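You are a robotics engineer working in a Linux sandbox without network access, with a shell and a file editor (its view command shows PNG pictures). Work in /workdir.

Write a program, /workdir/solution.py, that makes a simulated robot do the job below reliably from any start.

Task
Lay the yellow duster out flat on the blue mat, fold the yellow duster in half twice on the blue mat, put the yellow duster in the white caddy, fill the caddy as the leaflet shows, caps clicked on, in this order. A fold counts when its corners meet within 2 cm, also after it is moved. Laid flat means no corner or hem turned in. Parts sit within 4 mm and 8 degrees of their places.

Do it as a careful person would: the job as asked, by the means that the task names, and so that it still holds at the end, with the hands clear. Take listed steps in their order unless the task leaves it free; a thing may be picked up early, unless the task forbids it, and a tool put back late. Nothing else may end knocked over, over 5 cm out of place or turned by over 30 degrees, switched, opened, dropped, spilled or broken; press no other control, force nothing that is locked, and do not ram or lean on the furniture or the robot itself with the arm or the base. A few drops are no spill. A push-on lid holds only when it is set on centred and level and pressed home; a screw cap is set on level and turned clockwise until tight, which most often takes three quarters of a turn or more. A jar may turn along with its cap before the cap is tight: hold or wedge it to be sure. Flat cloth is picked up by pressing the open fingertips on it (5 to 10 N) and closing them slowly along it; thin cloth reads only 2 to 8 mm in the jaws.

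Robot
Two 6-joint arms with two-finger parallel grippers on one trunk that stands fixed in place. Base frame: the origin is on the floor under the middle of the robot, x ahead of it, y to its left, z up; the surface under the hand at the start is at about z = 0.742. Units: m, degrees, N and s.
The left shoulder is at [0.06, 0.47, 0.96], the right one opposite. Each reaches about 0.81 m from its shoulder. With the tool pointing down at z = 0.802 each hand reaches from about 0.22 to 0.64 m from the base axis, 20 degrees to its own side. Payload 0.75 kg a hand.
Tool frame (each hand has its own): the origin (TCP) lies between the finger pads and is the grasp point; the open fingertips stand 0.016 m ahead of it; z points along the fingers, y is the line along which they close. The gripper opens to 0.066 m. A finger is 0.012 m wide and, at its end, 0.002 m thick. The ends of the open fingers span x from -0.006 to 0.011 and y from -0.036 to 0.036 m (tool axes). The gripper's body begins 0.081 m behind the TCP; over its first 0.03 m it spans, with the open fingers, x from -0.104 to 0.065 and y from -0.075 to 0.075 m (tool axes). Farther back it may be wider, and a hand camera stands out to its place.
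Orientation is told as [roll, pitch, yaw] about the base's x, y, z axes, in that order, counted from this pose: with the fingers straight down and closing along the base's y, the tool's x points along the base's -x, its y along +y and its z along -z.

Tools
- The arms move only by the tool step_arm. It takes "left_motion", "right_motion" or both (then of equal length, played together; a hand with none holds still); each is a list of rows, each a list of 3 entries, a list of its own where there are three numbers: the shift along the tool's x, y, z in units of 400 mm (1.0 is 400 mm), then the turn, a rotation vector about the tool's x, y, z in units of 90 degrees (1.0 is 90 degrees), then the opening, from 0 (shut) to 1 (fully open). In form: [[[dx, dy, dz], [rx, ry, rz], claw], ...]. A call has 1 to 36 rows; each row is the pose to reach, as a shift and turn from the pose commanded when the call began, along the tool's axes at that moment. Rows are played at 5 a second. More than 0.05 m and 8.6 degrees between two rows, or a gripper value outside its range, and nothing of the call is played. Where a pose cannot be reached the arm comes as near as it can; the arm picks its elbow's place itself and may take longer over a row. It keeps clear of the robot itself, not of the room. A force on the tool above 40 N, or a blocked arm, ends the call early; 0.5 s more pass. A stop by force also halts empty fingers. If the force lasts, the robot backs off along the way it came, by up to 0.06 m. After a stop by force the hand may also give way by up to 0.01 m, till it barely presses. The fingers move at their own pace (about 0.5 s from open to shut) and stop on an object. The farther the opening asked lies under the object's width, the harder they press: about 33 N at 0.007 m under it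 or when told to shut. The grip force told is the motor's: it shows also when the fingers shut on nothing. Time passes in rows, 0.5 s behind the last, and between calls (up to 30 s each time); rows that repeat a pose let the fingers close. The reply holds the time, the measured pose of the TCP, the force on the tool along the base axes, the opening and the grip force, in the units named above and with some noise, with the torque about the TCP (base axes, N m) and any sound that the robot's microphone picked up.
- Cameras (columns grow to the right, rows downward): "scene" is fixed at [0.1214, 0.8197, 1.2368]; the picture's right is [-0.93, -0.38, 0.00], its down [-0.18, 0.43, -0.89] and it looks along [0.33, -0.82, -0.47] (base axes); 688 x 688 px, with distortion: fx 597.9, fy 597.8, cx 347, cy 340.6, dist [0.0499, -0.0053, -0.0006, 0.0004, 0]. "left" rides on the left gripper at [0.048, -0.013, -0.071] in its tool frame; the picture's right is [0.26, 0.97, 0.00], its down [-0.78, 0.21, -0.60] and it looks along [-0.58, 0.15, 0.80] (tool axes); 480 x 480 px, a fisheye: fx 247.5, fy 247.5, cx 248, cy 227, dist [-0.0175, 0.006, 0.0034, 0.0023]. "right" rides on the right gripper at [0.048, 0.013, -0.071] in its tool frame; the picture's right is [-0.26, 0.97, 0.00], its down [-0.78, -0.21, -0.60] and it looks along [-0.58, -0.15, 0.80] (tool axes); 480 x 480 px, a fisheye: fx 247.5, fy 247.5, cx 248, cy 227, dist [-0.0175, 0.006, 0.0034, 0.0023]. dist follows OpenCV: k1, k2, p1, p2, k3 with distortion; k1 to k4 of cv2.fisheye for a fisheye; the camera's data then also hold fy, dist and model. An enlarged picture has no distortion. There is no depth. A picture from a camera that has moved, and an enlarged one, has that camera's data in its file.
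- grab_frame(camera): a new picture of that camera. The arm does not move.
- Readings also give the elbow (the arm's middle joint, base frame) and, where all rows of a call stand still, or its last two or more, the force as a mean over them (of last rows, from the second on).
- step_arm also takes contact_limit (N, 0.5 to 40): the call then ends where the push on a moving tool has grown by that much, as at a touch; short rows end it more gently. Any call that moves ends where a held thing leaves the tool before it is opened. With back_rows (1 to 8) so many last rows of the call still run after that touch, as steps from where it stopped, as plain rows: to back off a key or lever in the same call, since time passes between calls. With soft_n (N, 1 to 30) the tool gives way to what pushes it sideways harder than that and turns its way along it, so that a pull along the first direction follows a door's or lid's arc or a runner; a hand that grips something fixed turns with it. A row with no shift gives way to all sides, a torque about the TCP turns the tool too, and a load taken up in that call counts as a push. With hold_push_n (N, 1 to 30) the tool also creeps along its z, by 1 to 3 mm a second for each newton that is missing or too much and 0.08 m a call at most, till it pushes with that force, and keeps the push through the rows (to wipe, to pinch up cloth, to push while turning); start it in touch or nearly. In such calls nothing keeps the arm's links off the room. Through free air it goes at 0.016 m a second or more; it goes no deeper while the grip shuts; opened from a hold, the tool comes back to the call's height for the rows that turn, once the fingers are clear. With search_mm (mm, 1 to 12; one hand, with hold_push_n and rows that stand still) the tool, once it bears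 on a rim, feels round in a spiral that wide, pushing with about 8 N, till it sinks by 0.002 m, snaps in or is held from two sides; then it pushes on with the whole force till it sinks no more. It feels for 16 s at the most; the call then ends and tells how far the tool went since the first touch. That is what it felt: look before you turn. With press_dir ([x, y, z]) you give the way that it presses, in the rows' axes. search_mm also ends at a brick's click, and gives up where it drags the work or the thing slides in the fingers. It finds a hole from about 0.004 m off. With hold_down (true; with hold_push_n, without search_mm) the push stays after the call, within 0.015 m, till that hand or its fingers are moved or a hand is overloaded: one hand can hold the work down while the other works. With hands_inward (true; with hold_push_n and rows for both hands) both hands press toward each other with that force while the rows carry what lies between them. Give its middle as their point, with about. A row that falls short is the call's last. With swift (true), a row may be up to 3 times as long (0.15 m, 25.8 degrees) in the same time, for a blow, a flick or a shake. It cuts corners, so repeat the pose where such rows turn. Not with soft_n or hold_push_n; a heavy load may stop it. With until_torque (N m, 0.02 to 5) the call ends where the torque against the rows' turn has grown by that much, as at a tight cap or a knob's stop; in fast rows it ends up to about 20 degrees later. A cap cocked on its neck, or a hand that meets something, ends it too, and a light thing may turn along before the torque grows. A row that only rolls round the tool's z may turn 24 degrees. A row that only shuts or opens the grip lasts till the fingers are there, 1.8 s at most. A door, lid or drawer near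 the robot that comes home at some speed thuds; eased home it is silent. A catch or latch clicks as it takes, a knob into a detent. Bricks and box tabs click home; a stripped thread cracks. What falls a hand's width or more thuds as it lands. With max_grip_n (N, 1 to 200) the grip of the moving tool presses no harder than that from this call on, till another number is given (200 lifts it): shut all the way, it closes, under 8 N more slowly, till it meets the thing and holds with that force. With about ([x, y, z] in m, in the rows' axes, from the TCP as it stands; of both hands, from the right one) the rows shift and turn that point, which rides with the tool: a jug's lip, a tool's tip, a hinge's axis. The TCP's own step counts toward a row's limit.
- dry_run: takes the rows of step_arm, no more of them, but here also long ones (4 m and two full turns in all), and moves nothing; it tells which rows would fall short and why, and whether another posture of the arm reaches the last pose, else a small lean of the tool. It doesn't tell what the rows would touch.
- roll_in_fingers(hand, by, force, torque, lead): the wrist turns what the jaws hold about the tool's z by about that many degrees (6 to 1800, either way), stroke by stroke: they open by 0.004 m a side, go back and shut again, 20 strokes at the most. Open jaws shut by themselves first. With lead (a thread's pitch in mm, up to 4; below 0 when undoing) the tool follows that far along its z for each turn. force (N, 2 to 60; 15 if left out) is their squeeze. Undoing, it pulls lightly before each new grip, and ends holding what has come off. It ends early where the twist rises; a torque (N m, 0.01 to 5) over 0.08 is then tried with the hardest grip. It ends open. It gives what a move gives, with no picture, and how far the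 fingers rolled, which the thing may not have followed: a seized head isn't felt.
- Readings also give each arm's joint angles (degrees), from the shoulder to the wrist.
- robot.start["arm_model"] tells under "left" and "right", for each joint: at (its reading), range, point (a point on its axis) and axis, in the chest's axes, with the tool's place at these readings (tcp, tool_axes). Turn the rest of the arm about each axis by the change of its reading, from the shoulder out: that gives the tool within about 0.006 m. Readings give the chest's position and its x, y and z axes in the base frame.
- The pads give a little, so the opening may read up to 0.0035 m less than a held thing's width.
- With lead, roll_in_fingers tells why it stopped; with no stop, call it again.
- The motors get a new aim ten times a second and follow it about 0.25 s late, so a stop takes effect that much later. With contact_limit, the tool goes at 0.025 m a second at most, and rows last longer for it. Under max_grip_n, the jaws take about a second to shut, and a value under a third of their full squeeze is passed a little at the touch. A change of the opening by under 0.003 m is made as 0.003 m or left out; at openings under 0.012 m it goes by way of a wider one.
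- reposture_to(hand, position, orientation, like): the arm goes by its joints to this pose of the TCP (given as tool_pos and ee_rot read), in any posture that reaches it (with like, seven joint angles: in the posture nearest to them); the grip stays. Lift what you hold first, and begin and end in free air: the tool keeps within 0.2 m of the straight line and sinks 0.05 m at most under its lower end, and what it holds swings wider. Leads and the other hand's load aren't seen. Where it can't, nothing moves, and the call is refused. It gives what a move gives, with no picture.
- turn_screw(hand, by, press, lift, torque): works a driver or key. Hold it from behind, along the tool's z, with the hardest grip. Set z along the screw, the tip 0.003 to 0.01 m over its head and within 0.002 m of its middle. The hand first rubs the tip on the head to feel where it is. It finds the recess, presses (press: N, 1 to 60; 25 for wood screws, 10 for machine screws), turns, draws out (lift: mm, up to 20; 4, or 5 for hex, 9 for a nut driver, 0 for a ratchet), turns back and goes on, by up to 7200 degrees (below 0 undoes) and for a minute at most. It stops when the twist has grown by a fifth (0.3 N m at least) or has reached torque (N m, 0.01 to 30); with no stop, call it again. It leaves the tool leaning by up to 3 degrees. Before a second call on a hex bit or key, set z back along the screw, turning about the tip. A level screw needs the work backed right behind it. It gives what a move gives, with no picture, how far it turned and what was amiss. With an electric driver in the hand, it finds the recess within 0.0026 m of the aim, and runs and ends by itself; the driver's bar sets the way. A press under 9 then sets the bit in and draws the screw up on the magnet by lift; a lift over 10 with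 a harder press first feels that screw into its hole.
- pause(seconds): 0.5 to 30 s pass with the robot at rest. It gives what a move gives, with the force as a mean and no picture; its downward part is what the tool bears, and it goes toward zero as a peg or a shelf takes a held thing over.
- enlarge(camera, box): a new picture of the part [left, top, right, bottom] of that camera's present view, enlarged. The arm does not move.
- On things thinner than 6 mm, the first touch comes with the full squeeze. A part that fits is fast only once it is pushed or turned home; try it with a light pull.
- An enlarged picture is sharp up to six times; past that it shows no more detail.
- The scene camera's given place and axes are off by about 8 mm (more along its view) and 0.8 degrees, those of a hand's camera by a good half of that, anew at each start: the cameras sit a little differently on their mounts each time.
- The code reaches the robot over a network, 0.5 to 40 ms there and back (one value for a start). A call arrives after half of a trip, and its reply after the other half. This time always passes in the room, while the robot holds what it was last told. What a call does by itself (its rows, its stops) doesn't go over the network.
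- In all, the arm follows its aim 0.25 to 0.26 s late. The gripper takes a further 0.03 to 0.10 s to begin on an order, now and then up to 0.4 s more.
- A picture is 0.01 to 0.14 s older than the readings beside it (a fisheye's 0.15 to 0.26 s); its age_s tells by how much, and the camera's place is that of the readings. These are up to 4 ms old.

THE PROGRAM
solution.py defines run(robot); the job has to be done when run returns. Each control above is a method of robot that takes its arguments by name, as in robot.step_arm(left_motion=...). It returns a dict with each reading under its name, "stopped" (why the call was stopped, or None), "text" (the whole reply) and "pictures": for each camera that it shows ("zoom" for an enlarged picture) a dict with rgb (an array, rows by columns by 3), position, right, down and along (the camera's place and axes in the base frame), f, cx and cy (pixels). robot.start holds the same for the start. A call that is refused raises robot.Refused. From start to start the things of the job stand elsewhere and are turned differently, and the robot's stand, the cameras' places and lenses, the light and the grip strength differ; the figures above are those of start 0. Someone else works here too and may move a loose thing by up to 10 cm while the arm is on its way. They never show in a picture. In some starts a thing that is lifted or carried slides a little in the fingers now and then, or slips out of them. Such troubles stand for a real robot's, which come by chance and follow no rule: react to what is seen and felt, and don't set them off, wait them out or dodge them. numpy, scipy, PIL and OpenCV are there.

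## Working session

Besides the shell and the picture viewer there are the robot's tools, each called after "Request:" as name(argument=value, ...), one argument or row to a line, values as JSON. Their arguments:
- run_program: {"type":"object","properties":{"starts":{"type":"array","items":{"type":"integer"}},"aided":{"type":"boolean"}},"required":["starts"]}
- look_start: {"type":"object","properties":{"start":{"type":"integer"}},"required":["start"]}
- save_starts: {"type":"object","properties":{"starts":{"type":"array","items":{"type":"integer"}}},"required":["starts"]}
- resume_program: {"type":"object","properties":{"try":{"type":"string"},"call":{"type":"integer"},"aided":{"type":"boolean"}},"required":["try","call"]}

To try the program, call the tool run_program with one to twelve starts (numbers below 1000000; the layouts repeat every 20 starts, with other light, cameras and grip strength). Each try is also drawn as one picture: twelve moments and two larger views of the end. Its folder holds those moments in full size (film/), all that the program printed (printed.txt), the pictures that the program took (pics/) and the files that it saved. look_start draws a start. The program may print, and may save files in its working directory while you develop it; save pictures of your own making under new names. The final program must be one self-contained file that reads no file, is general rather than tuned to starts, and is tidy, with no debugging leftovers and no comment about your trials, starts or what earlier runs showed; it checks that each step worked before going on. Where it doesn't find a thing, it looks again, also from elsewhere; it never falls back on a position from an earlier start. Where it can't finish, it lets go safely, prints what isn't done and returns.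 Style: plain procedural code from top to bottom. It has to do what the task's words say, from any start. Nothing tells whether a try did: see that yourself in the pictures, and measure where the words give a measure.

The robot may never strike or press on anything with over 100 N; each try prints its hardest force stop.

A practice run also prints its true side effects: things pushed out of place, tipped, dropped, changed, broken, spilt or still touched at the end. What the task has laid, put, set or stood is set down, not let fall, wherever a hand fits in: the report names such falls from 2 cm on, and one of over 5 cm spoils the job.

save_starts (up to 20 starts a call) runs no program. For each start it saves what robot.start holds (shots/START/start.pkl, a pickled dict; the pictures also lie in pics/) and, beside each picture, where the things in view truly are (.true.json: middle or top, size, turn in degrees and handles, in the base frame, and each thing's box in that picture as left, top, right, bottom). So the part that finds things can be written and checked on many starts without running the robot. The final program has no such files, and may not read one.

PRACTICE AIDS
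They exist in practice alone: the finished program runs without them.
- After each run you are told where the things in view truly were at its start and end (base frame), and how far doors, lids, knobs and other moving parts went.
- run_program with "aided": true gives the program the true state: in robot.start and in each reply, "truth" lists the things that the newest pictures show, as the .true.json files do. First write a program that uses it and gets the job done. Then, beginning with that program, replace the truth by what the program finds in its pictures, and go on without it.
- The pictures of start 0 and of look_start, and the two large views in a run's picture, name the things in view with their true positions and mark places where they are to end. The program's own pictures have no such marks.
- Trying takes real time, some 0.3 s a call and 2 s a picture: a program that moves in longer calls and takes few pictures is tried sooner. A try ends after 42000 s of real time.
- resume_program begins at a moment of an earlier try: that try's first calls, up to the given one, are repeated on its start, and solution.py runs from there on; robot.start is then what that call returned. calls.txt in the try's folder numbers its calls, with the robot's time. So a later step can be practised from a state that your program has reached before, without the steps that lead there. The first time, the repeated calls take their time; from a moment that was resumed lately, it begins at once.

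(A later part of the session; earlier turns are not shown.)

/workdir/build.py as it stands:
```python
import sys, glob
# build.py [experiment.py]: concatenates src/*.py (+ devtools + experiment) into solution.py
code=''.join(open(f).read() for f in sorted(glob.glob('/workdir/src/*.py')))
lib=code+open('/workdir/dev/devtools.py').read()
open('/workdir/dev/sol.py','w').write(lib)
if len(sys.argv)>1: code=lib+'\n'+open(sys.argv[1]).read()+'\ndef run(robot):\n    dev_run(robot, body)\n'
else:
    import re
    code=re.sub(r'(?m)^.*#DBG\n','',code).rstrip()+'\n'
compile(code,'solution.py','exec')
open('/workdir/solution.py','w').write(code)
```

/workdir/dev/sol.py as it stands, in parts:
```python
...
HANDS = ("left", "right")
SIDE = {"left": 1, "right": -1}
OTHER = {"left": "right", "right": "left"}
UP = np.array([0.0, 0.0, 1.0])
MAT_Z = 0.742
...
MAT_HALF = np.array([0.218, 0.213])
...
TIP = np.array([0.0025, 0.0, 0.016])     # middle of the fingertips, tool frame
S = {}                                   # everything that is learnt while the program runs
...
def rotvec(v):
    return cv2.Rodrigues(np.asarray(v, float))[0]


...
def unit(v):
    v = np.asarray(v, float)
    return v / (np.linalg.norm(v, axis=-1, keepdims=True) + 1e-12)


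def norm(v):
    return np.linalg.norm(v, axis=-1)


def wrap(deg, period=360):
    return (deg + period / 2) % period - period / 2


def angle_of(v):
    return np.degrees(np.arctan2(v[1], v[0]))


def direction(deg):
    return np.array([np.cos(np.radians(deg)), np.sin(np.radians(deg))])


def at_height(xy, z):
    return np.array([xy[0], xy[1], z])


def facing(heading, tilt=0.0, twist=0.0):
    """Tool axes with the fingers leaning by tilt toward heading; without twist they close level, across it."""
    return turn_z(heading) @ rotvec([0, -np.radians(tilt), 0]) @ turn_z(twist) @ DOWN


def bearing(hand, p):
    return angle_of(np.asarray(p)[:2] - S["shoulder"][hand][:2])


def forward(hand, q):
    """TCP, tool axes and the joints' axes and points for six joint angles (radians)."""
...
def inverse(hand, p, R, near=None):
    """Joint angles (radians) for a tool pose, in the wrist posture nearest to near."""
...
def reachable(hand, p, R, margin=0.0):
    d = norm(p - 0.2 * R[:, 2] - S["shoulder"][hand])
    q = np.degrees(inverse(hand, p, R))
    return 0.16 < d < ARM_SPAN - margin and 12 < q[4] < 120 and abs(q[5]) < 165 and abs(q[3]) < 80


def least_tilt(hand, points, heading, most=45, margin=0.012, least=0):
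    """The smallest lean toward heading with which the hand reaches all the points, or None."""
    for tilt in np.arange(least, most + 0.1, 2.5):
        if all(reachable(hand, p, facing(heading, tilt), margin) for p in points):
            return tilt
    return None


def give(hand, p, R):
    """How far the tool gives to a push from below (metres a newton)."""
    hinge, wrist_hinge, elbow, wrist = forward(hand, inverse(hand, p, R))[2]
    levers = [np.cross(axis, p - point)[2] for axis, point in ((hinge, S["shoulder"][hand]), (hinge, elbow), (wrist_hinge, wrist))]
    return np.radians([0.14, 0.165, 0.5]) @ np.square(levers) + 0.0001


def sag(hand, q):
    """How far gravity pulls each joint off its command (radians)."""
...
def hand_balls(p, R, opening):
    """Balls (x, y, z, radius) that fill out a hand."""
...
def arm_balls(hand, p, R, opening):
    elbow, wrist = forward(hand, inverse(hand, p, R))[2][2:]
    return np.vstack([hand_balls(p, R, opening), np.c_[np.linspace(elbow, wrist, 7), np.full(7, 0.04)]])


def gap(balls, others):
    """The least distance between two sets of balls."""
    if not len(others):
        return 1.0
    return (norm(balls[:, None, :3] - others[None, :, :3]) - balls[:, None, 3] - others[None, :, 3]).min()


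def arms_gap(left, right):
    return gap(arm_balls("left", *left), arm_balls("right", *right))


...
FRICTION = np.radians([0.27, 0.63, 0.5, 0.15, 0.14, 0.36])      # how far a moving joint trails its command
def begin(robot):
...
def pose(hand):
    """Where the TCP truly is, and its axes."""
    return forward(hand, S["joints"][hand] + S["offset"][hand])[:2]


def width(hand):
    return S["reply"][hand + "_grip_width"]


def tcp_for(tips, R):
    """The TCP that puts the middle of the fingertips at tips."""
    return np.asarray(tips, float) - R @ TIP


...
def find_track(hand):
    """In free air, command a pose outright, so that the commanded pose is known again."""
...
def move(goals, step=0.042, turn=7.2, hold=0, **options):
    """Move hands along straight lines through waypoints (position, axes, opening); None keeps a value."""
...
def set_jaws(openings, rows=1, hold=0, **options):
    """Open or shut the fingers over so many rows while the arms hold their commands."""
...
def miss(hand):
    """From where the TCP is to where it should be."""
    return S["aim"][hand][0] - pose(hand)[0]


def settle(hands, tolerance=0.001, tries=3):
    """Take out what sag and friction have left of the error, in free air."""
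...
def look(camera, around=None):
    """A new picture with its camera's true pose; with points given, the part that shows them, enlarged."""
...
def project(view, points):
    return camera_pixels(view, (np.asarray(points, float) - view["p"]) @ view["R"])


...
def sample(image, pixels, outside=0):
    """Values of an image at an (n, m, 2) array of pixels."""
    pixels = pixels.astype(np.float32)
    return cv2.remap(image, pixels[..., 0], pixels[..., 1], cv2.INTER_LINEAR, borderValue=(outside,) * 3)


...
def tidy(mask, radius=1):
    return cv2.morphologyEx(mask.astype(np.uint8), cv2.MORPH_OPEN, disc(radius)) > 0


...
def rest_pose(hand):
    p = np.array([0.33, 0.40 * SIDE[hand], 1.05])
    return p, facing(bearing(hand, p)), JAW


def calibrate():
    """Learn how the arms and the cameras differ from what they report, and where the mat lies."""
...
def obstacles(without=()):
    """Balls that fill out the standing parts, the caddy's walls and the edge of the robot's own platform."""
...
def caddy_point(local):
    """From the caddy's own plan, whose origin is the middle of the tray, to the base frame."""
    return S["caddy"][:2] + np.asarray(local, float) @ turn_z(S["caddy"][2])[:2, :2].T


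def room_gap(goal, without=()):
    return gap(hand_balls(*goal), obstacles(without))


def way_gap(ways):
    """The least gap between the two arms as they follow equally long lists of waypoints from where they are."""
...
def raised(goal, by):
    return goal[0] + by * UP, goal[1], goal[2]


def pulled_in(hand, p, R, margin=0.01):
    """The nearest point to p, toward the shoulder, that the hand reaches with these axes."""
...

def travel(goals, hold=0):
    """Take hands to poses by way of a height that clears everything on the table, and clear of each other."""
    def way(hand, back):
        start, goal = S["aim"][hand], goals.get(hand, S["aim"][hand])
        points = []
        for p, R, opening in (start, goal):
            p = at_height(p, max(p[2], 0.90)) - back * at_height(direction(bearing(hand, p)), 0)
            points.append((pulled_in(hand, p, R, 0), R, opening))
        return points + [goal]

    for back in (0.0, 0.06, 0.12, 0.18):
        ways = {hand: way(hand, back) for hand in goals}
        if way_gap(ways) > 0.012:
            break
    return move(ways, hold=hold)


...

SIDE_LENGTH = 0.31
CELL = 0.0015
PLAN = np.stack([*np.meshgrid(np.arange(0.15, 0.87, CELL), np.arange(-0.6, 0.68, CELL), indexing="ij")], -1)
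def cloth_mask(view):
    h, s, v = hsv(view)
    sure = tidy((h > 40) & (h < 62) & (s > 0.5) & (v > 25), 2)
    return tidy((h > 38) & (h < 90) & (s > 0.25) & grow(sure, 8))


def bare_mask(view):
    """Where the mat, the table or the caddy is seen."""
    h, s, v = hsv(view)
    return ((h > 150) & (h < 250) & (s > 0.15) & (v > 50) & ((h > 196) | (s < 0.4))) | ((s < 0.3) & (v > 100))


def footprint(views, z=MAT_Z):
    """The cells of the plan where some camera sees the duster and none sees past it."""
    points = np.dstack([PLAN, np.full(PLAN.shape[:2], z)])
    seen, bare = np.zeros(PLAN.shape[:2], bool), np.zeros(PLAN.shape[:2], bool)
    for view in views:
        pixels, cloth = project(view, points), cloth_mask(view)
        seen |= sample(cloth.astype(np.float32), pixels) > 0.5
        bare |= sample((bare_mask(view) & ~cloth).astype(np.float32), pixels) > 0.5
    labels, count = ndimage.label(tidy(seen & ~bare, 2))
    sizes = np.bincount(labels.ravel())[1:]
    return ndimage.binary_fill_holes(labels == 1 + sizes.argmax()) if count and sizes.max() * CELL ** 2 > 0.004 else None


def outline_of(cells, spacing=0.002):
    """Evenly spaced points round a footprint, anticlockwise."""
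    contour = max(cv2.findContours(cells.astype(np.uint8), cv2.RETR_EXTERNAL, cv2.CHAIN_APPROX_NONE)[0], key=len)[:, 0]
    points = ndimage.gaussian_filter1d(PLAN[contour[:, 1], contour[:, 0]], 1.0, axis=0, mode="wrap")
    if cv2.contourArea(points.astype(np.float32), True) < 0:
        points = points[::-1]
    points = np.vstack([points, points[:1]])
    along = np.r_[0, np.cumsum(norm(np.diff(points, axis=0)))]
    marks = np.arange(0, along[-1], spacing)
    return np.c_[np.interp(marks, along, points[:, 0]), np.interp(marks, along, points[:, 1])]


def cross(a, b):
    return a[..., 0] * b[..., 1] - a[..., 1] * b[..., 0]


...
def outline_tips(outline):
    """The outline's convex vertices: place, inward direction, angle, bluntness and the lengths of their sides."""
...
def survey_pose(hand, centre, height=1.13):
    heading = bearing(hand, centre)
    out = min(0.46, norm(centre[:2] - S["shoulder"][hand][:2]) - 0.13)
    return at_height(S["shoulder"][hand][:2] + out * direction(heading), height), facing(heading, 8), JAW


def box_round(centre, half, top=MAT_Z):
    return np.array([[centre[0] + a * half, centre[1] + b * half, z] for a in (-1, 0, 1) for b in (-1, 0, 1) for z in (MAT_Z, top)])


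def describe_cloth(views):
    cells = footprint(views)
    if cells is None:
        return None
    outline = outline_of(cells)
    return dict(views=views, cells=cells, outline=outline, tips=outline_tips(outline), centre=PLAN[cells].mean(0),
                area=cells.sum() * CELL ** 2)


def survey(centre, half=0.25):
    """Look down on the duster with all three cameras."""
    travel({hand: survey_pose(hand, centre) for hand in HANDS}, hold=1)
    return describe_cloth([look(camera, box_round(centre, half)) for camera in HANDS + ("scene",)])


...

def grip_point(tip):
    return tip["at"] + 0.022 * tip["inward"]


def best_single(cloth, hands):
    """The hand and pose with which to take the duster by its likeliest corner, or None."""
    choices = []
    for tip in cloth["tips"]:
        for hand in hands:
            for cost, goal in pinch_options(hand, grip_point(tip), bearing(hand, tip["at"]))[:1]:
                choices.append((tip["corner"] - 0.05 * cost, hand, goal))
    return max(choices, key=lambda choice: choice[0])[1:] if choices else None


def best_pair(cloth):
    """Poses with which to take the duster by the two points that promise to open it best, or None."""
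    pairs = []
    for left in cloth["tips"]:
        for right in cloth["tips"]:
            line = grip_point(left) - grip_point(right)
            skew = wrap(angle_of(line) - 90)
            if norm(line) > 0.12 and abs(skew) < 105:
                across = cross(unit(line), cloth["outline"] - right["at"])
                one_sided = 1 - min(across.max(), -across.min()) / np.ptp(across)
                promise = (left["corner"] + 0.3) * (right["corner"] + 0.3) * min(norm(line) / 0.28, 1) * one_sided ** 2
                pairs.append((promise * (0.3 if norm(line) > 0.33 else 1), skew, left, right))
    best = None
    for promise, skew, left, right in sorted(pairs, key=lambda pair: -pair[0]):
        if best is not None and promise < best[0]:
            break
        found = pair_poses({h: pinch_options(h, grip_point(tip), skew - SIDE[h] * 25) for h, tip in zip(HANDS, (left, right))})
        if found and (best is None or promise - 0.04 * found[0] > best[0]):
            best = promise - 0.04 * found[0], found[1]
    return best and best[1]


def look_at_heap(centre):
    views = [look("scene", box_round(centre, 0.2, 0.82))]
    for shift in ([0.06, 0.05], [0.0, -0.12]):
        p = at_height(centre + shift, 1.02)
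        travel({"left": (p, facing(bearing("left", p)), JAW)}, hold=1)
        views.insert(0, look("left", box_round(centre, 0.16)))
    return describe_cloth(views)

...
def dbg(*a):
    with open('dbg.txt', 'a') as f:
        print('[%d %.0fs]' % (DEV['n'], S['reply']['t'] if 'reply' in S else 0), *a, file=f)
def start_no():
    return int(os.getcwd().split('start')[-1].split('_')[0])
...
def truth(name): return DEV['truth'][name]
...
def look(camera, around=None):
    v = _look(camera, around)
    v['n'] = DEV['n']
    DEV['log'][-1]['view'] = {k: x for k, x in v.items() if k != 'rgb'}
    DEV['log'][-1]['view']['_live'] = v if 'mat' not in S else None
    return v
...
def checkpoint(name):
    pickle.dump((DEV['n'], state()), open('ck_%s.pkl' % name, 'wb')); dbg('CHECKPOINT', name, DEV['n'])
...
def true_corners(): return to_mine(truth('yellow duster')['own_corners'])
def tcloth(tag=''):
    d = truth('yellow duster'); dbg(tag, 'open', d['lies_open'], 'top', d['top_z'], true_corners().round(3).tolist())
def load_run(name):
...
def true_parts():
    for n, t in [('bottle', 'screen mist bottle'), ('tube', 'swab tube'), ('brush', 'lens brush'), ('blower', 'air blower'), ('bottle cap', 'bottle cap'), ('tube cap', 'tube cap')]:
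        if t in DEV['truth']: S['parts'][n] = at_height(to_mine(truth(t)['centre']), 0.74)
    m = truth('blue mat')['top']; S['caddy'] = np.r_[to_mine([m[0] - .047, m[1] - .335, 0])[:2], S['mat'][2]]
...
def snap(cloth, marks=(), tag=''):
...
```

View /workdir/v/a.png

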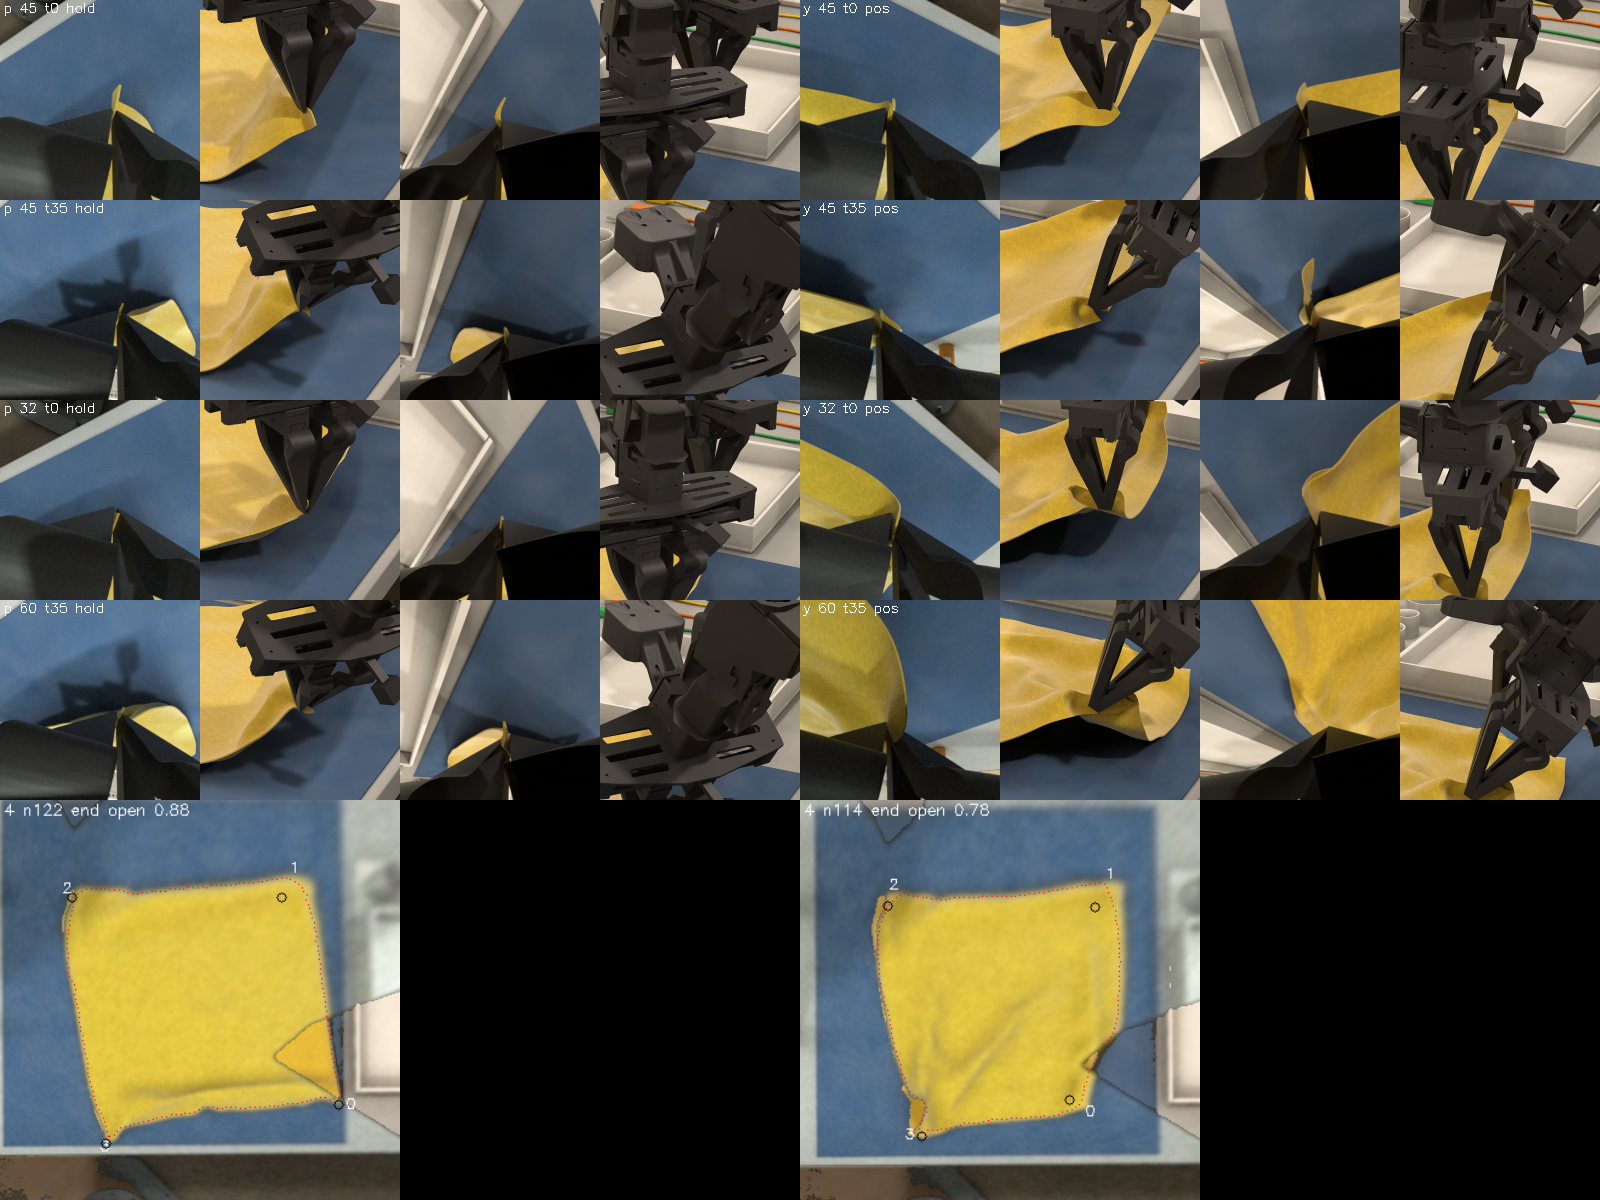

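```bash
cd /workdir
python3 - <<'E'
p='/workdir/src/g_clothsee.py'; s=open(p).read()
s=s.replace('SIDE_LENGTH = 0.31','SIDE_LENGTH = 0.30')
s=s[:s.index('def footprint')]+'''def footprint(views, heights):
    """The cells of the plan over which, at one of the heights, some camera sees the duster and none sees past it."""
    masks = [(cloth_mask(view), bare_mask(view)) for view in views]
    found = np.zeros(PLAN.shape[:2], bool)
    for z in heights:
        points = np.dstack([PLAN, np.full(PLAN.shape[:2], MAT_Z + z)])
        seen, past = np.zeros_like(found), np.zeros_like(found)
        for view, (cloth, bare) in zip(views, masks):
            pixels = project(view, points)
            seen |= sample(cloth.astype(np.float32), pixels) > 0.5
            past |= sample((bare & ~cloth).astype(np.float32), pixels) > 0.5
        found |= seen & ~past
    labels, count = ndimage.label(tidy(found, 2))
    sizes = np.bincount(labels.ravel())[1:]
    return ndimage.binary_fill_holes(labels == 1 + sizes.argmax()) if count and sizes.max() * CELL ** 2 > 0.004 else None


'''+s[s.index('def outline_of'):]
s=s.replace('''def describe_cloth(views):
    cells = footprint(views)''','''def quad_of(outline):
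    """The four corners of a roughly rectangular outline, anticlockwise, and those of the least rectangle round it."""
    box = cv2.boxPoints(cv2.minAreaRect((outline * 1000).astype(np.float32))).astype(float) / 1000
    box = box if cross(box[1] - box[0], box[2] - box[1]) > 0 else box[::-1]
    outward = unit(box - np.roll(box, 1, 0)) + unit(box - np.roll(box, -1, 0))
    return outline[(outline @ outward.T).argmax(0)], box


def describe_cloth(views, heights=(0.002, 0.012, 0.024)):
    cells = footprint(views, heights)''')
s=s.replace('''    return dict(views=views, cells=cells, outline=outline, tips=outline_tips(outline), centre=PLAN[cells].mean(0),
                area=cells.sum() * CELL ** 2)''','''    corners, box = quad_of(outline)
    return dict(views=views, cells=cells, outline=outline, tips=outline_tips(outline), centre=PLAN[cells].mean(0),
                area=cells.sum() * CELL ** 2, corners=corners, box=box)''')
s=s.replace('''    return describe_cloth([look(camera, box_round(centre, half)) for camera in HANDS + ("scene",)])''','''    views = [look(camera, box_round(centre, half)) for camera in HANDS]
    look("scene", box_round(centre, half))  #DBG
    return describe_cloth(views)''')
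open(p,'w').write(s)
E
cat > src/h_clothdo.py <<'E'


# ---------------------------------------------------------------- handling the duster

V = dict(grip=None, turn=0, short=0.0)  #DBG


def tips_at(xy, z, R, opening):
    return tcp_for(at_height(xy, z), R), R, opening


def yaw_of(R):
    """The heading of a tool, apart from its lean."""
    axis = np.cross(R[:, 2], -UP)
    upright = rotvec(unit(axis) * np.arccos(np.clip(-R[2, 2], -1, 1))) @ R
    return angle_of(-upright[:, 0])


def pinch_options(hand, xy, ridge, opening, strict=1.0, wish=None):
    """Poses for a pinch at xy whose ridge runs about along a heading, as (cost, pose), the cheapest first."""
    options, room = [], obstacles()
    toward = bearing(hand, xy)
    for off in np.arange(-90, 270, 15):
        heading = toward + wrap(ridge + off - toward)
        least = least_tilt(hand, [at_height(xy, MAT_Z + 0.01), at_height(xy, MAT_Z + 0.06)], heading, margin=0.006)
        for tilt in [] if least is None else sorted({least, max(least, 20), max(least, 35)}):
            goal = tips_at(xy, MAT_Z + 0.0055 * np.sin(np.radians(tilt)) - 0.001, facing(heading, tilt), opening)
            clear = min(gap(hand_balls(*raised(goal, z)), room) for z in (0, 0.04))
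            if clear > 0.004:
                cost = strict * (wrap(off, 180) / 25) ** 2 + (tilt / 45) ** 2 + max(0, 1 - clear / 0.02)
                options.append((cost + (wrap(heading - (toward if wish is None else wish)) / 90) ** 2, goal))
    return sorted(options, key=lambda option: option[0])


def corner_options(hand, at, inward, opening=0.04, strict=1.0, wish=None):
    """The fingers straddle the corner and fold it along its bisector, from which it springs flat again."""
    return pinch_options(hand, at + (opening / 2 + 0.002) * inward, angle_of(inward), opening, strict, wish)


def pair_poses(options):
    """The cheapest pair of a left and a right option that keeps the arms apart, as (cost, poses), or None."""
    balls = {hand: [arm_balls(hand, *goal) for _, goal in options[hand][:25]] for hand in HANDS}
    pairs = sorted((options["left"][i][0] + options["right"][j][0], i, j)
                   for i in range(len(balls["left"])) for j in range(len(balls["right"])))
    for cost, i, j in pairs:
        if gap(balls["left"][i], balls["right"][j]) > 0.02:
            return cost, {"left": options["left"][i][1], "right": options["right"][j][1]}
    return None


def pinch(goals):
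    """Press the fingertips down and draw them together. Tells whether every hand has cloth."""
    hands = list(goals)
    travel({h: [raised(goal, 0.05), raised(goal, 0.02), raised(goal, 0.011)] for h, goal in goals.items()})
    settle(hands, 0.002, 1)
    f0 = {h: S['reply'][h + '_force'][2] for h in hands}  #DBG
    if not move({h: raised(goal, -6 * give(h, *goal[:2])) for h, goal in goals.items()}, step=0.008):
        f1 = {h: S['reply'][h + '_force'][2] for h in hands}; t0 = S['reply']['t']  #DBG
        if set_jaws({h: 0.0 for h in hands}, hold=1, **({'max_grip_n': V['grip']} if V['grip'] else {})):
            set_jaws({h: 0.0 for h in hands}, hold=1)
        dbg('pinched', round(S['reply']['t'] - t0, 1), *[(h[0], round(f1[h] - f0[h], 1), width(h)) for h in hands])  #DBG
    move({h: (goal[0] + 0.025 * UP,) for h, goal in goals.items()}, step=0.02)
    dbg('lifted', *[(h[0], width(h), S['reply'][h + '_grip_force']) for h in hands])  #DBG
    return all(has_cloth(h) for h in hands)


def has_cloth(hand):
    return 0.0006 < width(hand) < 0.02


def let_go(hands, opening=0.045):
    """Open the fingers and lift them off."""
    set_jaws({h: opening for h in hands})
    move({h: (S["aim"][h][0] - 0.02 * S["aim"][h][1][:, 2] + 0.035 * UP,) for h in hands}, step=0.03)


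def holding(hand, xy, height, yaw, least=10):
    """A pose with the shut fingertips at xy, so high over the mat, leaning outward as far as the reach asks."""
    toward = bearing(hand, xy)
    goal = None
    for tilt in np.arange(least, 66, 2.5):
        trial = tips_at(xy, MAT_Z + height, facing(toward, tilt, np.clip(wrap(yaw - toward), -150, 150)), 0.0)
        body = hand_balls(trial[0], trial[1], 0.045)
        if goal is not None and (body[:, 2] - body[:, 3])[body[:, 3] > 0.02].min() < MAT_Z + 0.006:
            break
        goal = trial
        if reachable(hand, goal[0], goal[1], 0.008):
            break
    p = pulled_in(hand, goal[0], goal[1], 0)
    if norm(p - goal[0]) > 0.004: dbg('short', hand, np.round(xy, 3), round(height, 3), norm(p - goal[0]).round(3))  #DBG
    return p, goal[1], 0.0


def carry(ways, step=0.04, **options):
    """Take the fingertips through waypoints (xy, height, yaw), leaning the hands apart as far as needed."""
    for least in (10, 20, 30, 40):
        poses = {hand: [holding(hand, *point, least) for point in way] for hand, way in ways.items()}
        if way_gap(poses) > 0.02:
            break
    if least > 10: dbg('lean', least, way_gap(poses).round(3))  #DBG
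    return move(poses, step=step, **options)


def grip_of(hand):
    """Where the fingertips are meant to be, and the tool's heading."""
    p, R, _ = S["aim"][hand]
    return (p + R @ TIP)[:2], yaw_of(R)


def line_ways(marks):
    """Waypoints for two hands that hold a line; a mark is its middle, height, heading (right to left) and length."""
    (left, left_yaw), (right, right_yaw) = grip_of("left"), grip_of("right")
    first = angle_of(left - right)
    return {hand: [(np.asarray(middle) + SIDE[hand] * span / 2 * direction(heading), height, yaw + wrap(heading - first))
                   for middle, height, heading, span in marks] for hand, yaw in zip(HANDS, (left_yaw, right_yaw))}


def hang_up(middle, height, heading, slack=0.0):
    """Lift the held line, turn it and take it to a place."""
    left, right = grip_of("left")[0], grip_of("right")[0]
    start, first = (left + right) / 2, angle_of(left - right)
    return carry(line_ways([(start + t * (middle - start), h * height, first + t * wrap(heading - first), norm(left - right) - slack)
                            for t, h in ((0, 0.4), (0.15, 0.75), (0.4, 1), (0.7, 1), (1, 1))]))


def held_span():
    return norm(grip_of("left")[0] - grip_of("right")[0])


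def work_centre():
    """Where the middle of the flat duster is to lie: on the mat, and in reach of both hands."""
    slack = MAT_HALF - SIDE_LENGTH / 2 - 0.02
    return S["mat"][:2] + np.clip([0.45, 0.0] - S["mat"][:2], -slack, slack)


def drag_out(hand):
    """Let the duster hang from one hand, then draw it down along the mat's diagonal."""
    side, centre = SIDE[hand], work_centre()
    start = np.array([max(centre[0] - 0.17, S["mat"][0] - 0.2), centre[1] - side * 0.16])
    for reach in np.arange(0.16, 0.0, -0.02):
        end = centre + [0.15, side * reach]
        if room_gap(holding(hand, end, 0.02, bearing(hand, end))) > 0.03:
            break
    here, yaw = grip_of(hand)
    other = {OTHER[hand]: [rest_pose(OTHER[hand])] * 3}
    move({hand: [holding(hand, here, h, yaw + t * wrap(bearing(hand, here) - yaw), 35 * t) for h, t in ((0.15, 0.2), (0.3, 0.6), (0.5, 1))], **other})
    move({hand: holding(hand, start, 0.44, bearing(hand, start), 35)}, hold=2)
    points = [(start + t * (end - start), h) for t, h in ((0.4, 0.24), (0.85, 0.05), (1, 0.022))]
    carry({hand: [(xy, h, bearing(hand, xy)) for xy, h in points]})
    let_go([hand])


def stretch(most):
    """Draw the hands apart till the duster is taut between them. Returns their distance then."""
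    def apart(by, **options):
        return move({h: (S["aim"][h][0] + [0, SIDE[h] * by / 2, 0],) for h in HANDS}, **options)

    apart(0.016, step=0.004)
    if most > held_span() and apart(most - held_span(), step=0.005, contact_limit=5):
        dbg('taut', held_span(), *[(width(h), S['reply'][h + '_force']) for h in HANDS])  #DBG
        for hand in HANDS:
            find_track(hand)
        return held_span() - 0.006
    return held_span()


def lay_down(start, end, height, span, turn=0):
    """Draw the hanging duster down from start to end, the held line across the way."""
    left, right = grip_of("left")[0], grip_of("right")[0]
    heading = angle_of(left - right)
    marks = [(start + t * (end - start), max(0.022, h * height), heading, span) for t, h in ((0.05, 0.88), (0.45, 0.46), (0.86, 0.11), (1, 0))]
    ways = line_ways(marks)
    carry({hand: [(xy, h, yaw - SIDE[hand] * turn * t) for (xy, h, yaw), t in zip(way, (0.2, 0.7, 1, 1))] for hand, way in ways.items()}, step=0.035)
    dbg('laid', *[(width(h), (miss(h) * 1000).round(1)) for h in HANDS])  #DBG
    let_go(HANDS)


def spread_away(span=None):
    """Lift the duster by two points and lay it down away from the robot."""
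    centre = work_centre()
    near = np.array([max(0.27, centre[0] - 0.21), centre[1]])
    hang_up(near, 0.33, 90, 0.02 if span is None else 0)
    lay_down(near, centre + [0.15, 0], 0.33, span or stretch(0.41), V['turn'] if span else 0)


def spread_toward(span):
    """Lift the duster by its near corners and lay it down toward the robot."""
    centre = work_centre()
    far = np.array([min(centre[0] + 0.21, 0.69), centre[1]])
    hang_up(far, 0.32, 90)
    lay_down(far, centre - [SIDE_LENGTH / 2 - 0.016, 0], 0.32, span)
E
python3 - <<'E'
p='/workdir/src/f_clear.py'; s=open(p).read()
s=s[:s.index('def travel')]+'''def travel(goals, hold=0):
    """Take hands to a pose, or a list of them, by way of a height that clears the table's things, and clear of each other."""
    def way(hand, back):
        rest = goals[hand] if isinstance(goals[hand], list) else [goals[hand]]
        points = []
        for p, R, opening in (S["aim"][hand], rest[0]):
            p = at_height(p, max(p[2], 0.89)) - back * at_height(direction(bearing(hand, p)), 0)
            points.append((pulled_in(hand, p, R, 0), R, opening))
        return points + rest

    for back in (0.0, 0.06, 0.12, 0.18):
        ways = {hand: way(hand, back) for hand in goals}
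        if way_gap(ways) > 0.012:
            break
    return move(ways, hold=hold)
'''
open(p,'w').write(s)
p='/workdir/src/i_unfold.py'; s=open(p).read()
s=s[:s.index('def grip_point')]+'''def best_single(cloth, hands):
    """The hand and pose with which to take the duster by its likeliest corner, or None."""
    choices = []
    for tip in cloth["tips"]:
        for hand in hands:
            for cost, goal in corner_options(hand, tip["at"], tip["inward"], strict=0.3)[:1]:
                choices.append((tip["corner"] - 0.05 * cost, hand, goal))
    return max(choices, key=lambda choice: choice[0])[1:] if choices else None


def best_pair(cloth):
    """Poses with which to take the duster by the two tips that promise to open it best, and the tips; or None."""
    pairs = []
    for left in cloth["tips"]:
        for right in cloth["tips"]:
            line = left["at"] - right["at"]
            if norm(line) > 0.15 and abs(wrap(angle_of(line) - 90)) < 110:
                pairs.append((promise(cloth, left, right), wrap(angle_of(line) - 90), left, right))
    best = None
    for worth, skew, left, right in sorted(pairs, key=lambda pair: -pair[0]):
        if best is not None and worth < best[0]:
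            break
        found = pair_poses({h: corner_options(h, tip["at"], tip["inward"], strict=0.1 + 0.9 * (tip["blunt"] < 0.004), wish=skew - SIDE[h] * 35)
                            for h, tip in zip(HANDS, (left, right))})
        if found and (best is None or worth - 0.02 * found[0] > best[0]):
            best = worth - 0.02 * found[0], found[1], (left, right)
    return best and best[1:]


'''+s[s.index('def look_at_heap'):]
open(p,'w').write(s)
E
cat > src/j_fold.py <<'E'


# ---------------------------------------------------------------- folding the duster and putting it away


def by_nearness(corners):
    """Near left, near right, far left and far right corner."""
    turns = [np.roll(corners, -i, 0) for i in range(4)]
    near_left, near_right, far_right, far_left = max(turns, key=lambda c: unit(c[2] + c[3] - c[0] - c[1])[0])
    return {"left": near_left, "right": near_right}, {"left": far_left, "right": far_right}


def near_corner_poses(cloth, opening):
    near, far = by_nearness(cloth["corners"])
    inward = {h: unit(unit(far[h] - near[h]) + unit(near[OTHER[h]] - near[h])) for h in HANDS}
    found = pair_poses({h: corner_options(h, near[h], inward[h], opening) for h in HANDS})
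    return found and found[1]


def first_fold(cloth):
    """Lift the duster by the middles of its sides, so that it falls in half, and lay it down lengthwise."""
    near, far = by_nearness(cloth["corners"])
    middles = {h: (near[h] + far[h]) / 2 for h in HANDS}
    across = unit(middles["left"] - middles["right"])
    outer = "right" if S["mat"][0] < 0.54 or S["mat"][1] < 0.05 else "left"
    side = SIDE[outer]
    found = pair_poses({h: pinch_options(h, middles[h] - SIDE[h] * 0.013 * across, angle_of(across), V['mid'], 20, side * 90) for h in HANDS})
    if not found or not pinch(found[1]):
        return False
    x = S["mat"][0] - MAT_HALF[0] + 0.015 + SIDE_LENGTH / 2
    end = np.array([x, S["mat"][1] + np.clip(side * 0.10 - S["mat"][1], 0.025 - MAT_HALF[1], MAT_HALF[1] - 0.025)])
    start = end - [max(0, x - 0.48), side * 0.19]
    span = held_span()
    hang_up(start, 0.17, 90 - side * 90)
    tcloth('hang')  #DBG
    lay_down(start, end, 0.17, span)
    return True


def second_fold(cloth):
    """Carry the strip's near corners over to its far ones."""
    near, far = by_nearness(cloth["corners"])
    goals = near_corner_poses(cloth, V['open2'])
    if not goals or not pinch(goals):
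        return False
    ways = {}
    for hand in HANDS:
        start, yaw = grip_of(hand)
        along = unit(far[hand] - near[hand])
        inset = start - near[hand]
        end = far[hand] + inset - 2 * (inset @ along) * along - V['short'] * along
        rise = 0.4 * norm(end - start)
        ways[hand] = [(start + t * (end - start), max(h * rise, 0.028), yaw - SIDE[hand] * V['turn'] * min(1, t / 0.8))
                      for t, h in ((0.12, 0.42), (0.32, 0.85), (0.5, 1), (0.68, 0.85), (0.88, 0.45), (1, 0))]
    carry(ways, step=0.03)
    dbg('folded', *[(width(h), (miss(h) * 1000).round(1)) for h in HANDS])  #DBG
    let_go(HANDS)
    return outer_stack(far)


def outer_stack(far):
    return far


def put_away(cloth, stack):
    """Take the folded duster by its four corners and lay it in the tray."""
    corners = cloth["corners"]
    at = corners[norm(corners - stack).argmin()]
    options = corner_options("right", at, unit(cloth["centre"] - at), 0.056)
    travel({"left": rest_pose("left")})
    if not options or not pinch({"right": options[0][1]}):
        return False
    here, yaw = grip_of("right")
    turn = wrap(S["caddy"][2] + 45 - angle_of(at - cloth["centre"]))
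    start, end = caddy_point([[-0.08, -0.08], [0.052, 0.052]])
    carry({"right": [(here + 0.4 * (cloth["centre"] - here), 0.10, yaw), (cloth["centre"], 0.25, yaw), (start, 0.25, yaw + turn)]}, hold=2)
    tcloth('over'); look('scene', box_round(start, 0.15, 1.0))  #DBG
    carry({"right": [(start + t * (end - start), h, yaw + turn) for t, h in ((0, 0.20), (0.15, 0.16), (0.6, 0.08), (1, 0.03))]}, step=0.025)
    let_go(["right"])
    return True
E
cat > dev/e6.py <<'E'
def oracle(cloth):
    C=true_corners()
    for t in cloth['tips']:
        d=norm(C[:,:2]-t['at']); t['which']=d.argmin(); t['corner']=float(d.min()<0.022)*(1-8*d.min())+0.1*np.exp(-((t['angle']-80)/40)**2)
def promise(cloth,a,b):
    d=norm(a['at']-b['at']); k=(a['which']-b['which'])%4
    if min(a['corner'],b['corner'])>0.5 and k: return a['corner']*b['corner']*(0.5 if k==2 else 1)
    return (a['corner']+0.3)*(b['corner']+0.3)*min(d/0.3,1.2)*0.5
def marks(goals): return [g[0]+g[1]@TIP for g in goals.values()]
def gaps():
    C=true_corners(); return np.round([norm(C[i]-C[j])*1000 for i,j in ((0,1),(1,2),(2,3),(3,0),(0,2),(1,3))]).tolist()
def body(robot):
    k=start_no()//100
    V.update(grip=[None,25][k%2],turn=[0,45,90][k%3],short=[0.025,0.012,0.0][k%3],mid=[0.045,0.035][k//2%2],open2=0.05); toward=k>=6
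    begin(robot); calibrate(); true_parts(); checkpoint('cal'); m=S['mat']; dbg(V,toward)
    centre=m[:2]+[-0.135,0.34]
    for attempt in range(2):
        cloth=look_at_heap(centre); oracle(cloth)
        hand,goal=best_single(cloth,['left']); snap(cloth,marks({hand:goal}),'heap')
        if pinch({hand:goal}): break
        let_go([hand])
    drag_out(hand)
    flat=False
    for i in range(6):
        cloth=survey(work_centre()); oracle(cloth); checkpoint('s%d'%i); op=truth('yellow duster')['lies_open']
        dbg('area',round(cloth['area']/0.09,3),op,gaps())
        flat=op>0.96 and min(gaps())>0.285*1000
        if flat or i==5: break
        near=by_nearness(cloth['corners'])[0]
        clean=all(norm(true_corners()[:,:2]-c).min()<0.012 for c in near.values()) and abs(norm(near['left']-near['right'])-0.29)<0.025 and op>0.7
        goals=near_corner_poses(cloth,0.04) if clean else None
        if not goals: clean=False; goals=(best_pair(cloth) or [None])[0]
        snap(cloth,marks(goals) if goals else (),'final' if clean else 'pair')
        if goals is None:
            hand,goal=best_single(cloth,HANDS); travel({OTHER[hand]:rest_pose(OTHER[hand])}); pinch({hand:goal}); drag_out(hand); continue
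        if not pinch(goals): let_go(HANDS); continue
        if not clean: spread_away()
        elif toward: spread_toward(0.268)
        else: spread_away(0.268)
    snap(cloth,(),'flat' if flat else 'end')
    if not flat: return
    if not first_fold(cloth): let_go(HANDS); return
    cloth=survey(work_centre()); snap(cloth,(),'fold1'); dbg('FOLD1',gaps()); checkpoint('f1')
    far=second_fold(cloth)
    if not far: let_go(HANDS); return
    cloth=survey(work_centre()); snap(cloth,(),'fold2'); dbg('FOLD2',gaps()); checkpoint('f2')
    if not put_away(cloth,true_corners().mean(0)[:2]): return
    c=S['caddy'][:2]; travel({'right':survey_pose('right',c,1.05)},hold=1)
    snap(describe_cloth([look('right',box_round(c,0.2))]),(),'caddy'); dbg('CADDY',gaps())
E
python3 build.py dev/e6.py
cat > dev/mock.py <<'E'
# kinematic stand-in for checking code paths offline: python3 dev/mock.py
import sys; sys.path.insert(0,'/workdir/dev')
import sol
from sol import *
def mock(mat):
    log,vs=load_run('006_start4'); S['mat']=np.array([*mat,0.]); S['caddy']=S['mat']+[-.047,-.335,0]; S['parts']={}
    for h in HANDS: S['offset'][h]*=0
    def send(rows,**o):
        n=len(next(iter(rows.values()))); S['reply']['t']+=0.5+0.2*n
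        for i in range(n):
            for h,r in rows.items():
                p,R,op=r[i]; q=inverse(h,p,R,S['joints'][h]); q=q+sag(h,q)-FRICTION*S['lead'][h]
                if np.abs(q-S['joints'][h]).max()>0.6: print('   JUMP',h,np.degrees(S['joints'][h]).round(),np.degrees(q).round())
                S['joints'][h]=q; S['command'][h]=(p,R); S['reply'][h+'_grip_width']=max(op,0.002)
                if norm(forward(h,inverse(h,p,R))[0]-p)>0.002: print('   UNREACH',h,p)
            g=arms_gap(*[(*pose(h),width(h)) for h in HANDS]); S['ming']=min(S.get('ming',1),g)
    sol.send=send; sol.look=lambda *a:None; sol.tcloth=lambda *a:None
    sol.dbg=lambda *a: print('  ',*a) if a[0] in('short','lean') else None
def fake(corners):
    c=np.array(corners,float); return dict(corners=c,centre=c.mean(0))
def rect(c,a,b): return fake([c+[-a,b],c+[-a,-b],c+[a,-b],c+[a,b]])
def step(name,f,*a):
    travel({h:survey_pose(h,work_centre()) for h in HANDS}); t=S['reply']['t']; S['ming']=1
    r=f(*a); print(name,bool(r),'t %.1f gap %.3f'%(S['reply']['t']-t,S['ming']))
if __name__=='__main__':
  V.update(turn=45,mid=0.045,open2=0.05)
  for mat in [(.466,-.09),(.466,.11),(.516,.01),(.566,.11),(.566,-.04)]:
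    mock(mat); print('MAT',mat); c=work_centre(); sq=rect(c,.15,.15)
    step('away',lambda:pinch(near_corner_poses(sq,.04)) and (spread_away(0.268) or 1))
    step('toward',lambda:pinch(near_corner_poses(sq,.04)) and (spread_toward(0.268) or 1))
    step('fold1',first_fold,sq); y=grip_of('left')[0][1]; s=np.sign(y); x=mat[0]-.218+.165
    step('fold2',second_fold,rect(np.array([x,y-s*.072]),.15,.072))
    step('put',put_away,rect(np.array([x+.078,y-s*.072]),.072,.072),np.array([x+.15,y-s*.145]))
E
python3 dev/mock.py
```

```text
MAT (0.466, -0.09)
away True t 13.6 gap 0.047
toward True t 14.8 gap 0.068
fold1 True t 16.4 gap 0.073
   lean 40 0.044
   JUMP left [ 67.  29. 110. -43.  17.  75.] [ 66.  28. 115. -82.  10. 113.]
   JUMP left [ 66.  28. 115. -82.  10. 113.] [  65.   29.  119. -138.   13.  168.]
   JUMP left [  65.   29.  119. -138.   13.  168.] [  64.   31.  123. -162.   22. -170.]
   JUMP right [  62.   28.  133. -166.   31.  178.] [  61.   29.  135. -171.   38. -179.]
   JUMP left [  61.   35.  127. -178.   43. -157.] [ 59.  33. 126.  -0. -45.  20.]
   JUMP right [  56.   31.  135. -180.   51. -178.] [  54.   27.  133. -180.   46.  175.]
   JUMP left [ 53.  25. 112.  -7. -10.   8.] [ 52.  26. 106.  28.   2. -31.]
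fold2 True t 12.3 gap 0.026
   JUMP right [  40.   27.  104. -177.   11.  126.] [ 41.  22. 104. -97.   3.  51.]
   JUMP right [ 41.  22. 104. -97.   3.  51.] [ 43.  17. 102. -28.  13. -12.]
put True t 18.5 gap 0.096
MAT (0.466, 0.11)
away True t 13.4 gap 0.050
toward True t 14.6 gap 0.069
fold1 True t 16.6 gap 0.073
   lean 40 -0.004
   JUMP right [ 66.  26. 116. -52.  14.  83.] [  65.   26.  121. -103.   10.  133.]
   JUMP right [  65.   26.  121. -103.   10.  133.] [  64.   27.  125. -148.   16.  176.]
   JUMP left [  64.   30.  128. -163.   28.  177.] [  62.   31.  130. -170.   35. -178.]
   JUMP right [  64.   27.  125. -148.   16.  176.] [  62.   29.  128. -165.   26. -169.]
   JUMP right [  59.   34.  132. -179.   48. -158.] [ 57.  31. 131.   0. -48.  17.]
   JUMP left [  57.   32.  129. -180.   47. -177.] [  55.   29.  128. -180.   42.  176.]
   JUMP left [  43.   45.  100. -179.   28.  133.] [ 42.  43.  95.  -0. -16. -48.]
fold2 True t 12.3 gap -0.004
put True t 17.7 gap 0.109
MAT (0.516, 0.01)
away True t 13.6 gap 0.044
toward True t 14.6 gap 0.068
fold1 True t 16.8 gap 0.067
   JUMP right [ 59.  22. 119. -55.   9.  66.] [ 59.  28. 119. -94.   8. 106.]
   lean 40 -0.022
   JUMP left [ 62.  33. 108. -62.  11.  76.] [  62.   31.  113. -106.    9.  119.]
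   JUMP right [ 59.  28. 119. -95.   8. 106.] [  58.   27.  122. -139.   11.  149.]
   JUMP left [  62.   31.  113. -106.    9.  119.] [  60.   33.  116. -152.   16.  163.]
   JUMP left [  59.   34.  119. -168.   26.  177.] [  57.   36.  121. -176.   36. -178.]
   JUMP right [  55.   31.  128. -172.   31.  178.] [  54.   33.  130. -177.   42. -180.]
   JUMP right [  54.   33.  130. -177.   42. -180.] [  52.   35.  130. -180.   48.  179.]
   JUMP left [  55.   37.  121. -180.   42. -177.] [  53.   34.  118. -180.   37.  175.]
   JUMP left [  51.   32.  115. -180.   33.  168.] [ 50.  30. 111.  -2. -21. -13.]
   JUMP right [  44.   30.  116. -180.   31.  151.] [ 43.  28. 111.  -3. -19. -30.]
fold2 True t 12.1 gap -0.022
put False t 2.1 gap 0.097
MAT (0.566, 0.11)
away True t 14.0 gap 0.052
toward True t 14.6 gap 0.069
   short left [ 0.617 -0.09 ] 0.17 0.005
fold1 True t 16.6 gap 0.063
   lean 40 -0.017
   JUMP right [ 57.  35. 102. -57.   8.  66.] [  56.   35.  105. -115.    7.  123.]
   JUMP left [ 52.  29. 110. -38.  12.  56.] [  51.   29.  115. -102.    7.  120.]
   JUMP right [  56.   35.  105. -115.    7.  123.] [  56.   37.  107. -152.   12.  159.]
   JUMP left [  51.   29.  115. -102.    7.  120.] [  51.   31.  119. -156.   14.  172.]
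   JUMP left [  51.   31.  119. -156.   14.  172.] [  50.   32.  122. -170.   24. -176.]
   JUMP right [  53.   40.  112. -177.   31.  179.] [ 52.  41. 113.  -0. -38.   0.]
   JUMP left [  47.   37.  125. -180.   46. -169.] [ 46.  34. 123.  -0. -43.   7.]
   JUMP right [ 50.  35. 103.  -7. -12.  -0.] [ 49.  34.  97.  41.   2. -52.]
   JUMP right [ 49.  34.  97.  41.   2. -52.] [ 48.  36.  90.   0.  15. -14.]
fold2 True t 12.5 gap -0.016
put False t 2.1 gap 0.146
MAT (0.566, -0.04)
away True t 13.6 gap 0.053
toward True t 14.4 gap 0.069
   short right [0.617 0.09 ] 0.17 0.005
fold1 True t 16.6 gap 0.063
   lean 40 -0.025
   JUMP left [ 56.  35. 103. -40.  10.  49.] [ 56.  34. 107. -89.   6.  97.]
   JUMP right [ 53.  31. 111. -57.   5.  64.] [  52.   30.  115. -136.    6.  141.]
   JUMP left [ 56.  34. 107. -89.   6.  97.] [  55.   35.  110. -154.   12.  160.]
   JUMP left [  52.   38.  115. -177.   32.  178.] [ 51.  39. 115.  -0. -37.  -1.]
   JUMP right [  49.   36.  122. -178.   36.  177.] [ 48.  38. 122.  -0. -44.  -4.]
   JUMP left [ 48.  33. 105.  -7. -11.  -1.] [ 48.  32.  99.  31.   2. -43.]
fold2 True t 12.1 gap -0.024
put False t 2.1 gap 0.137
```

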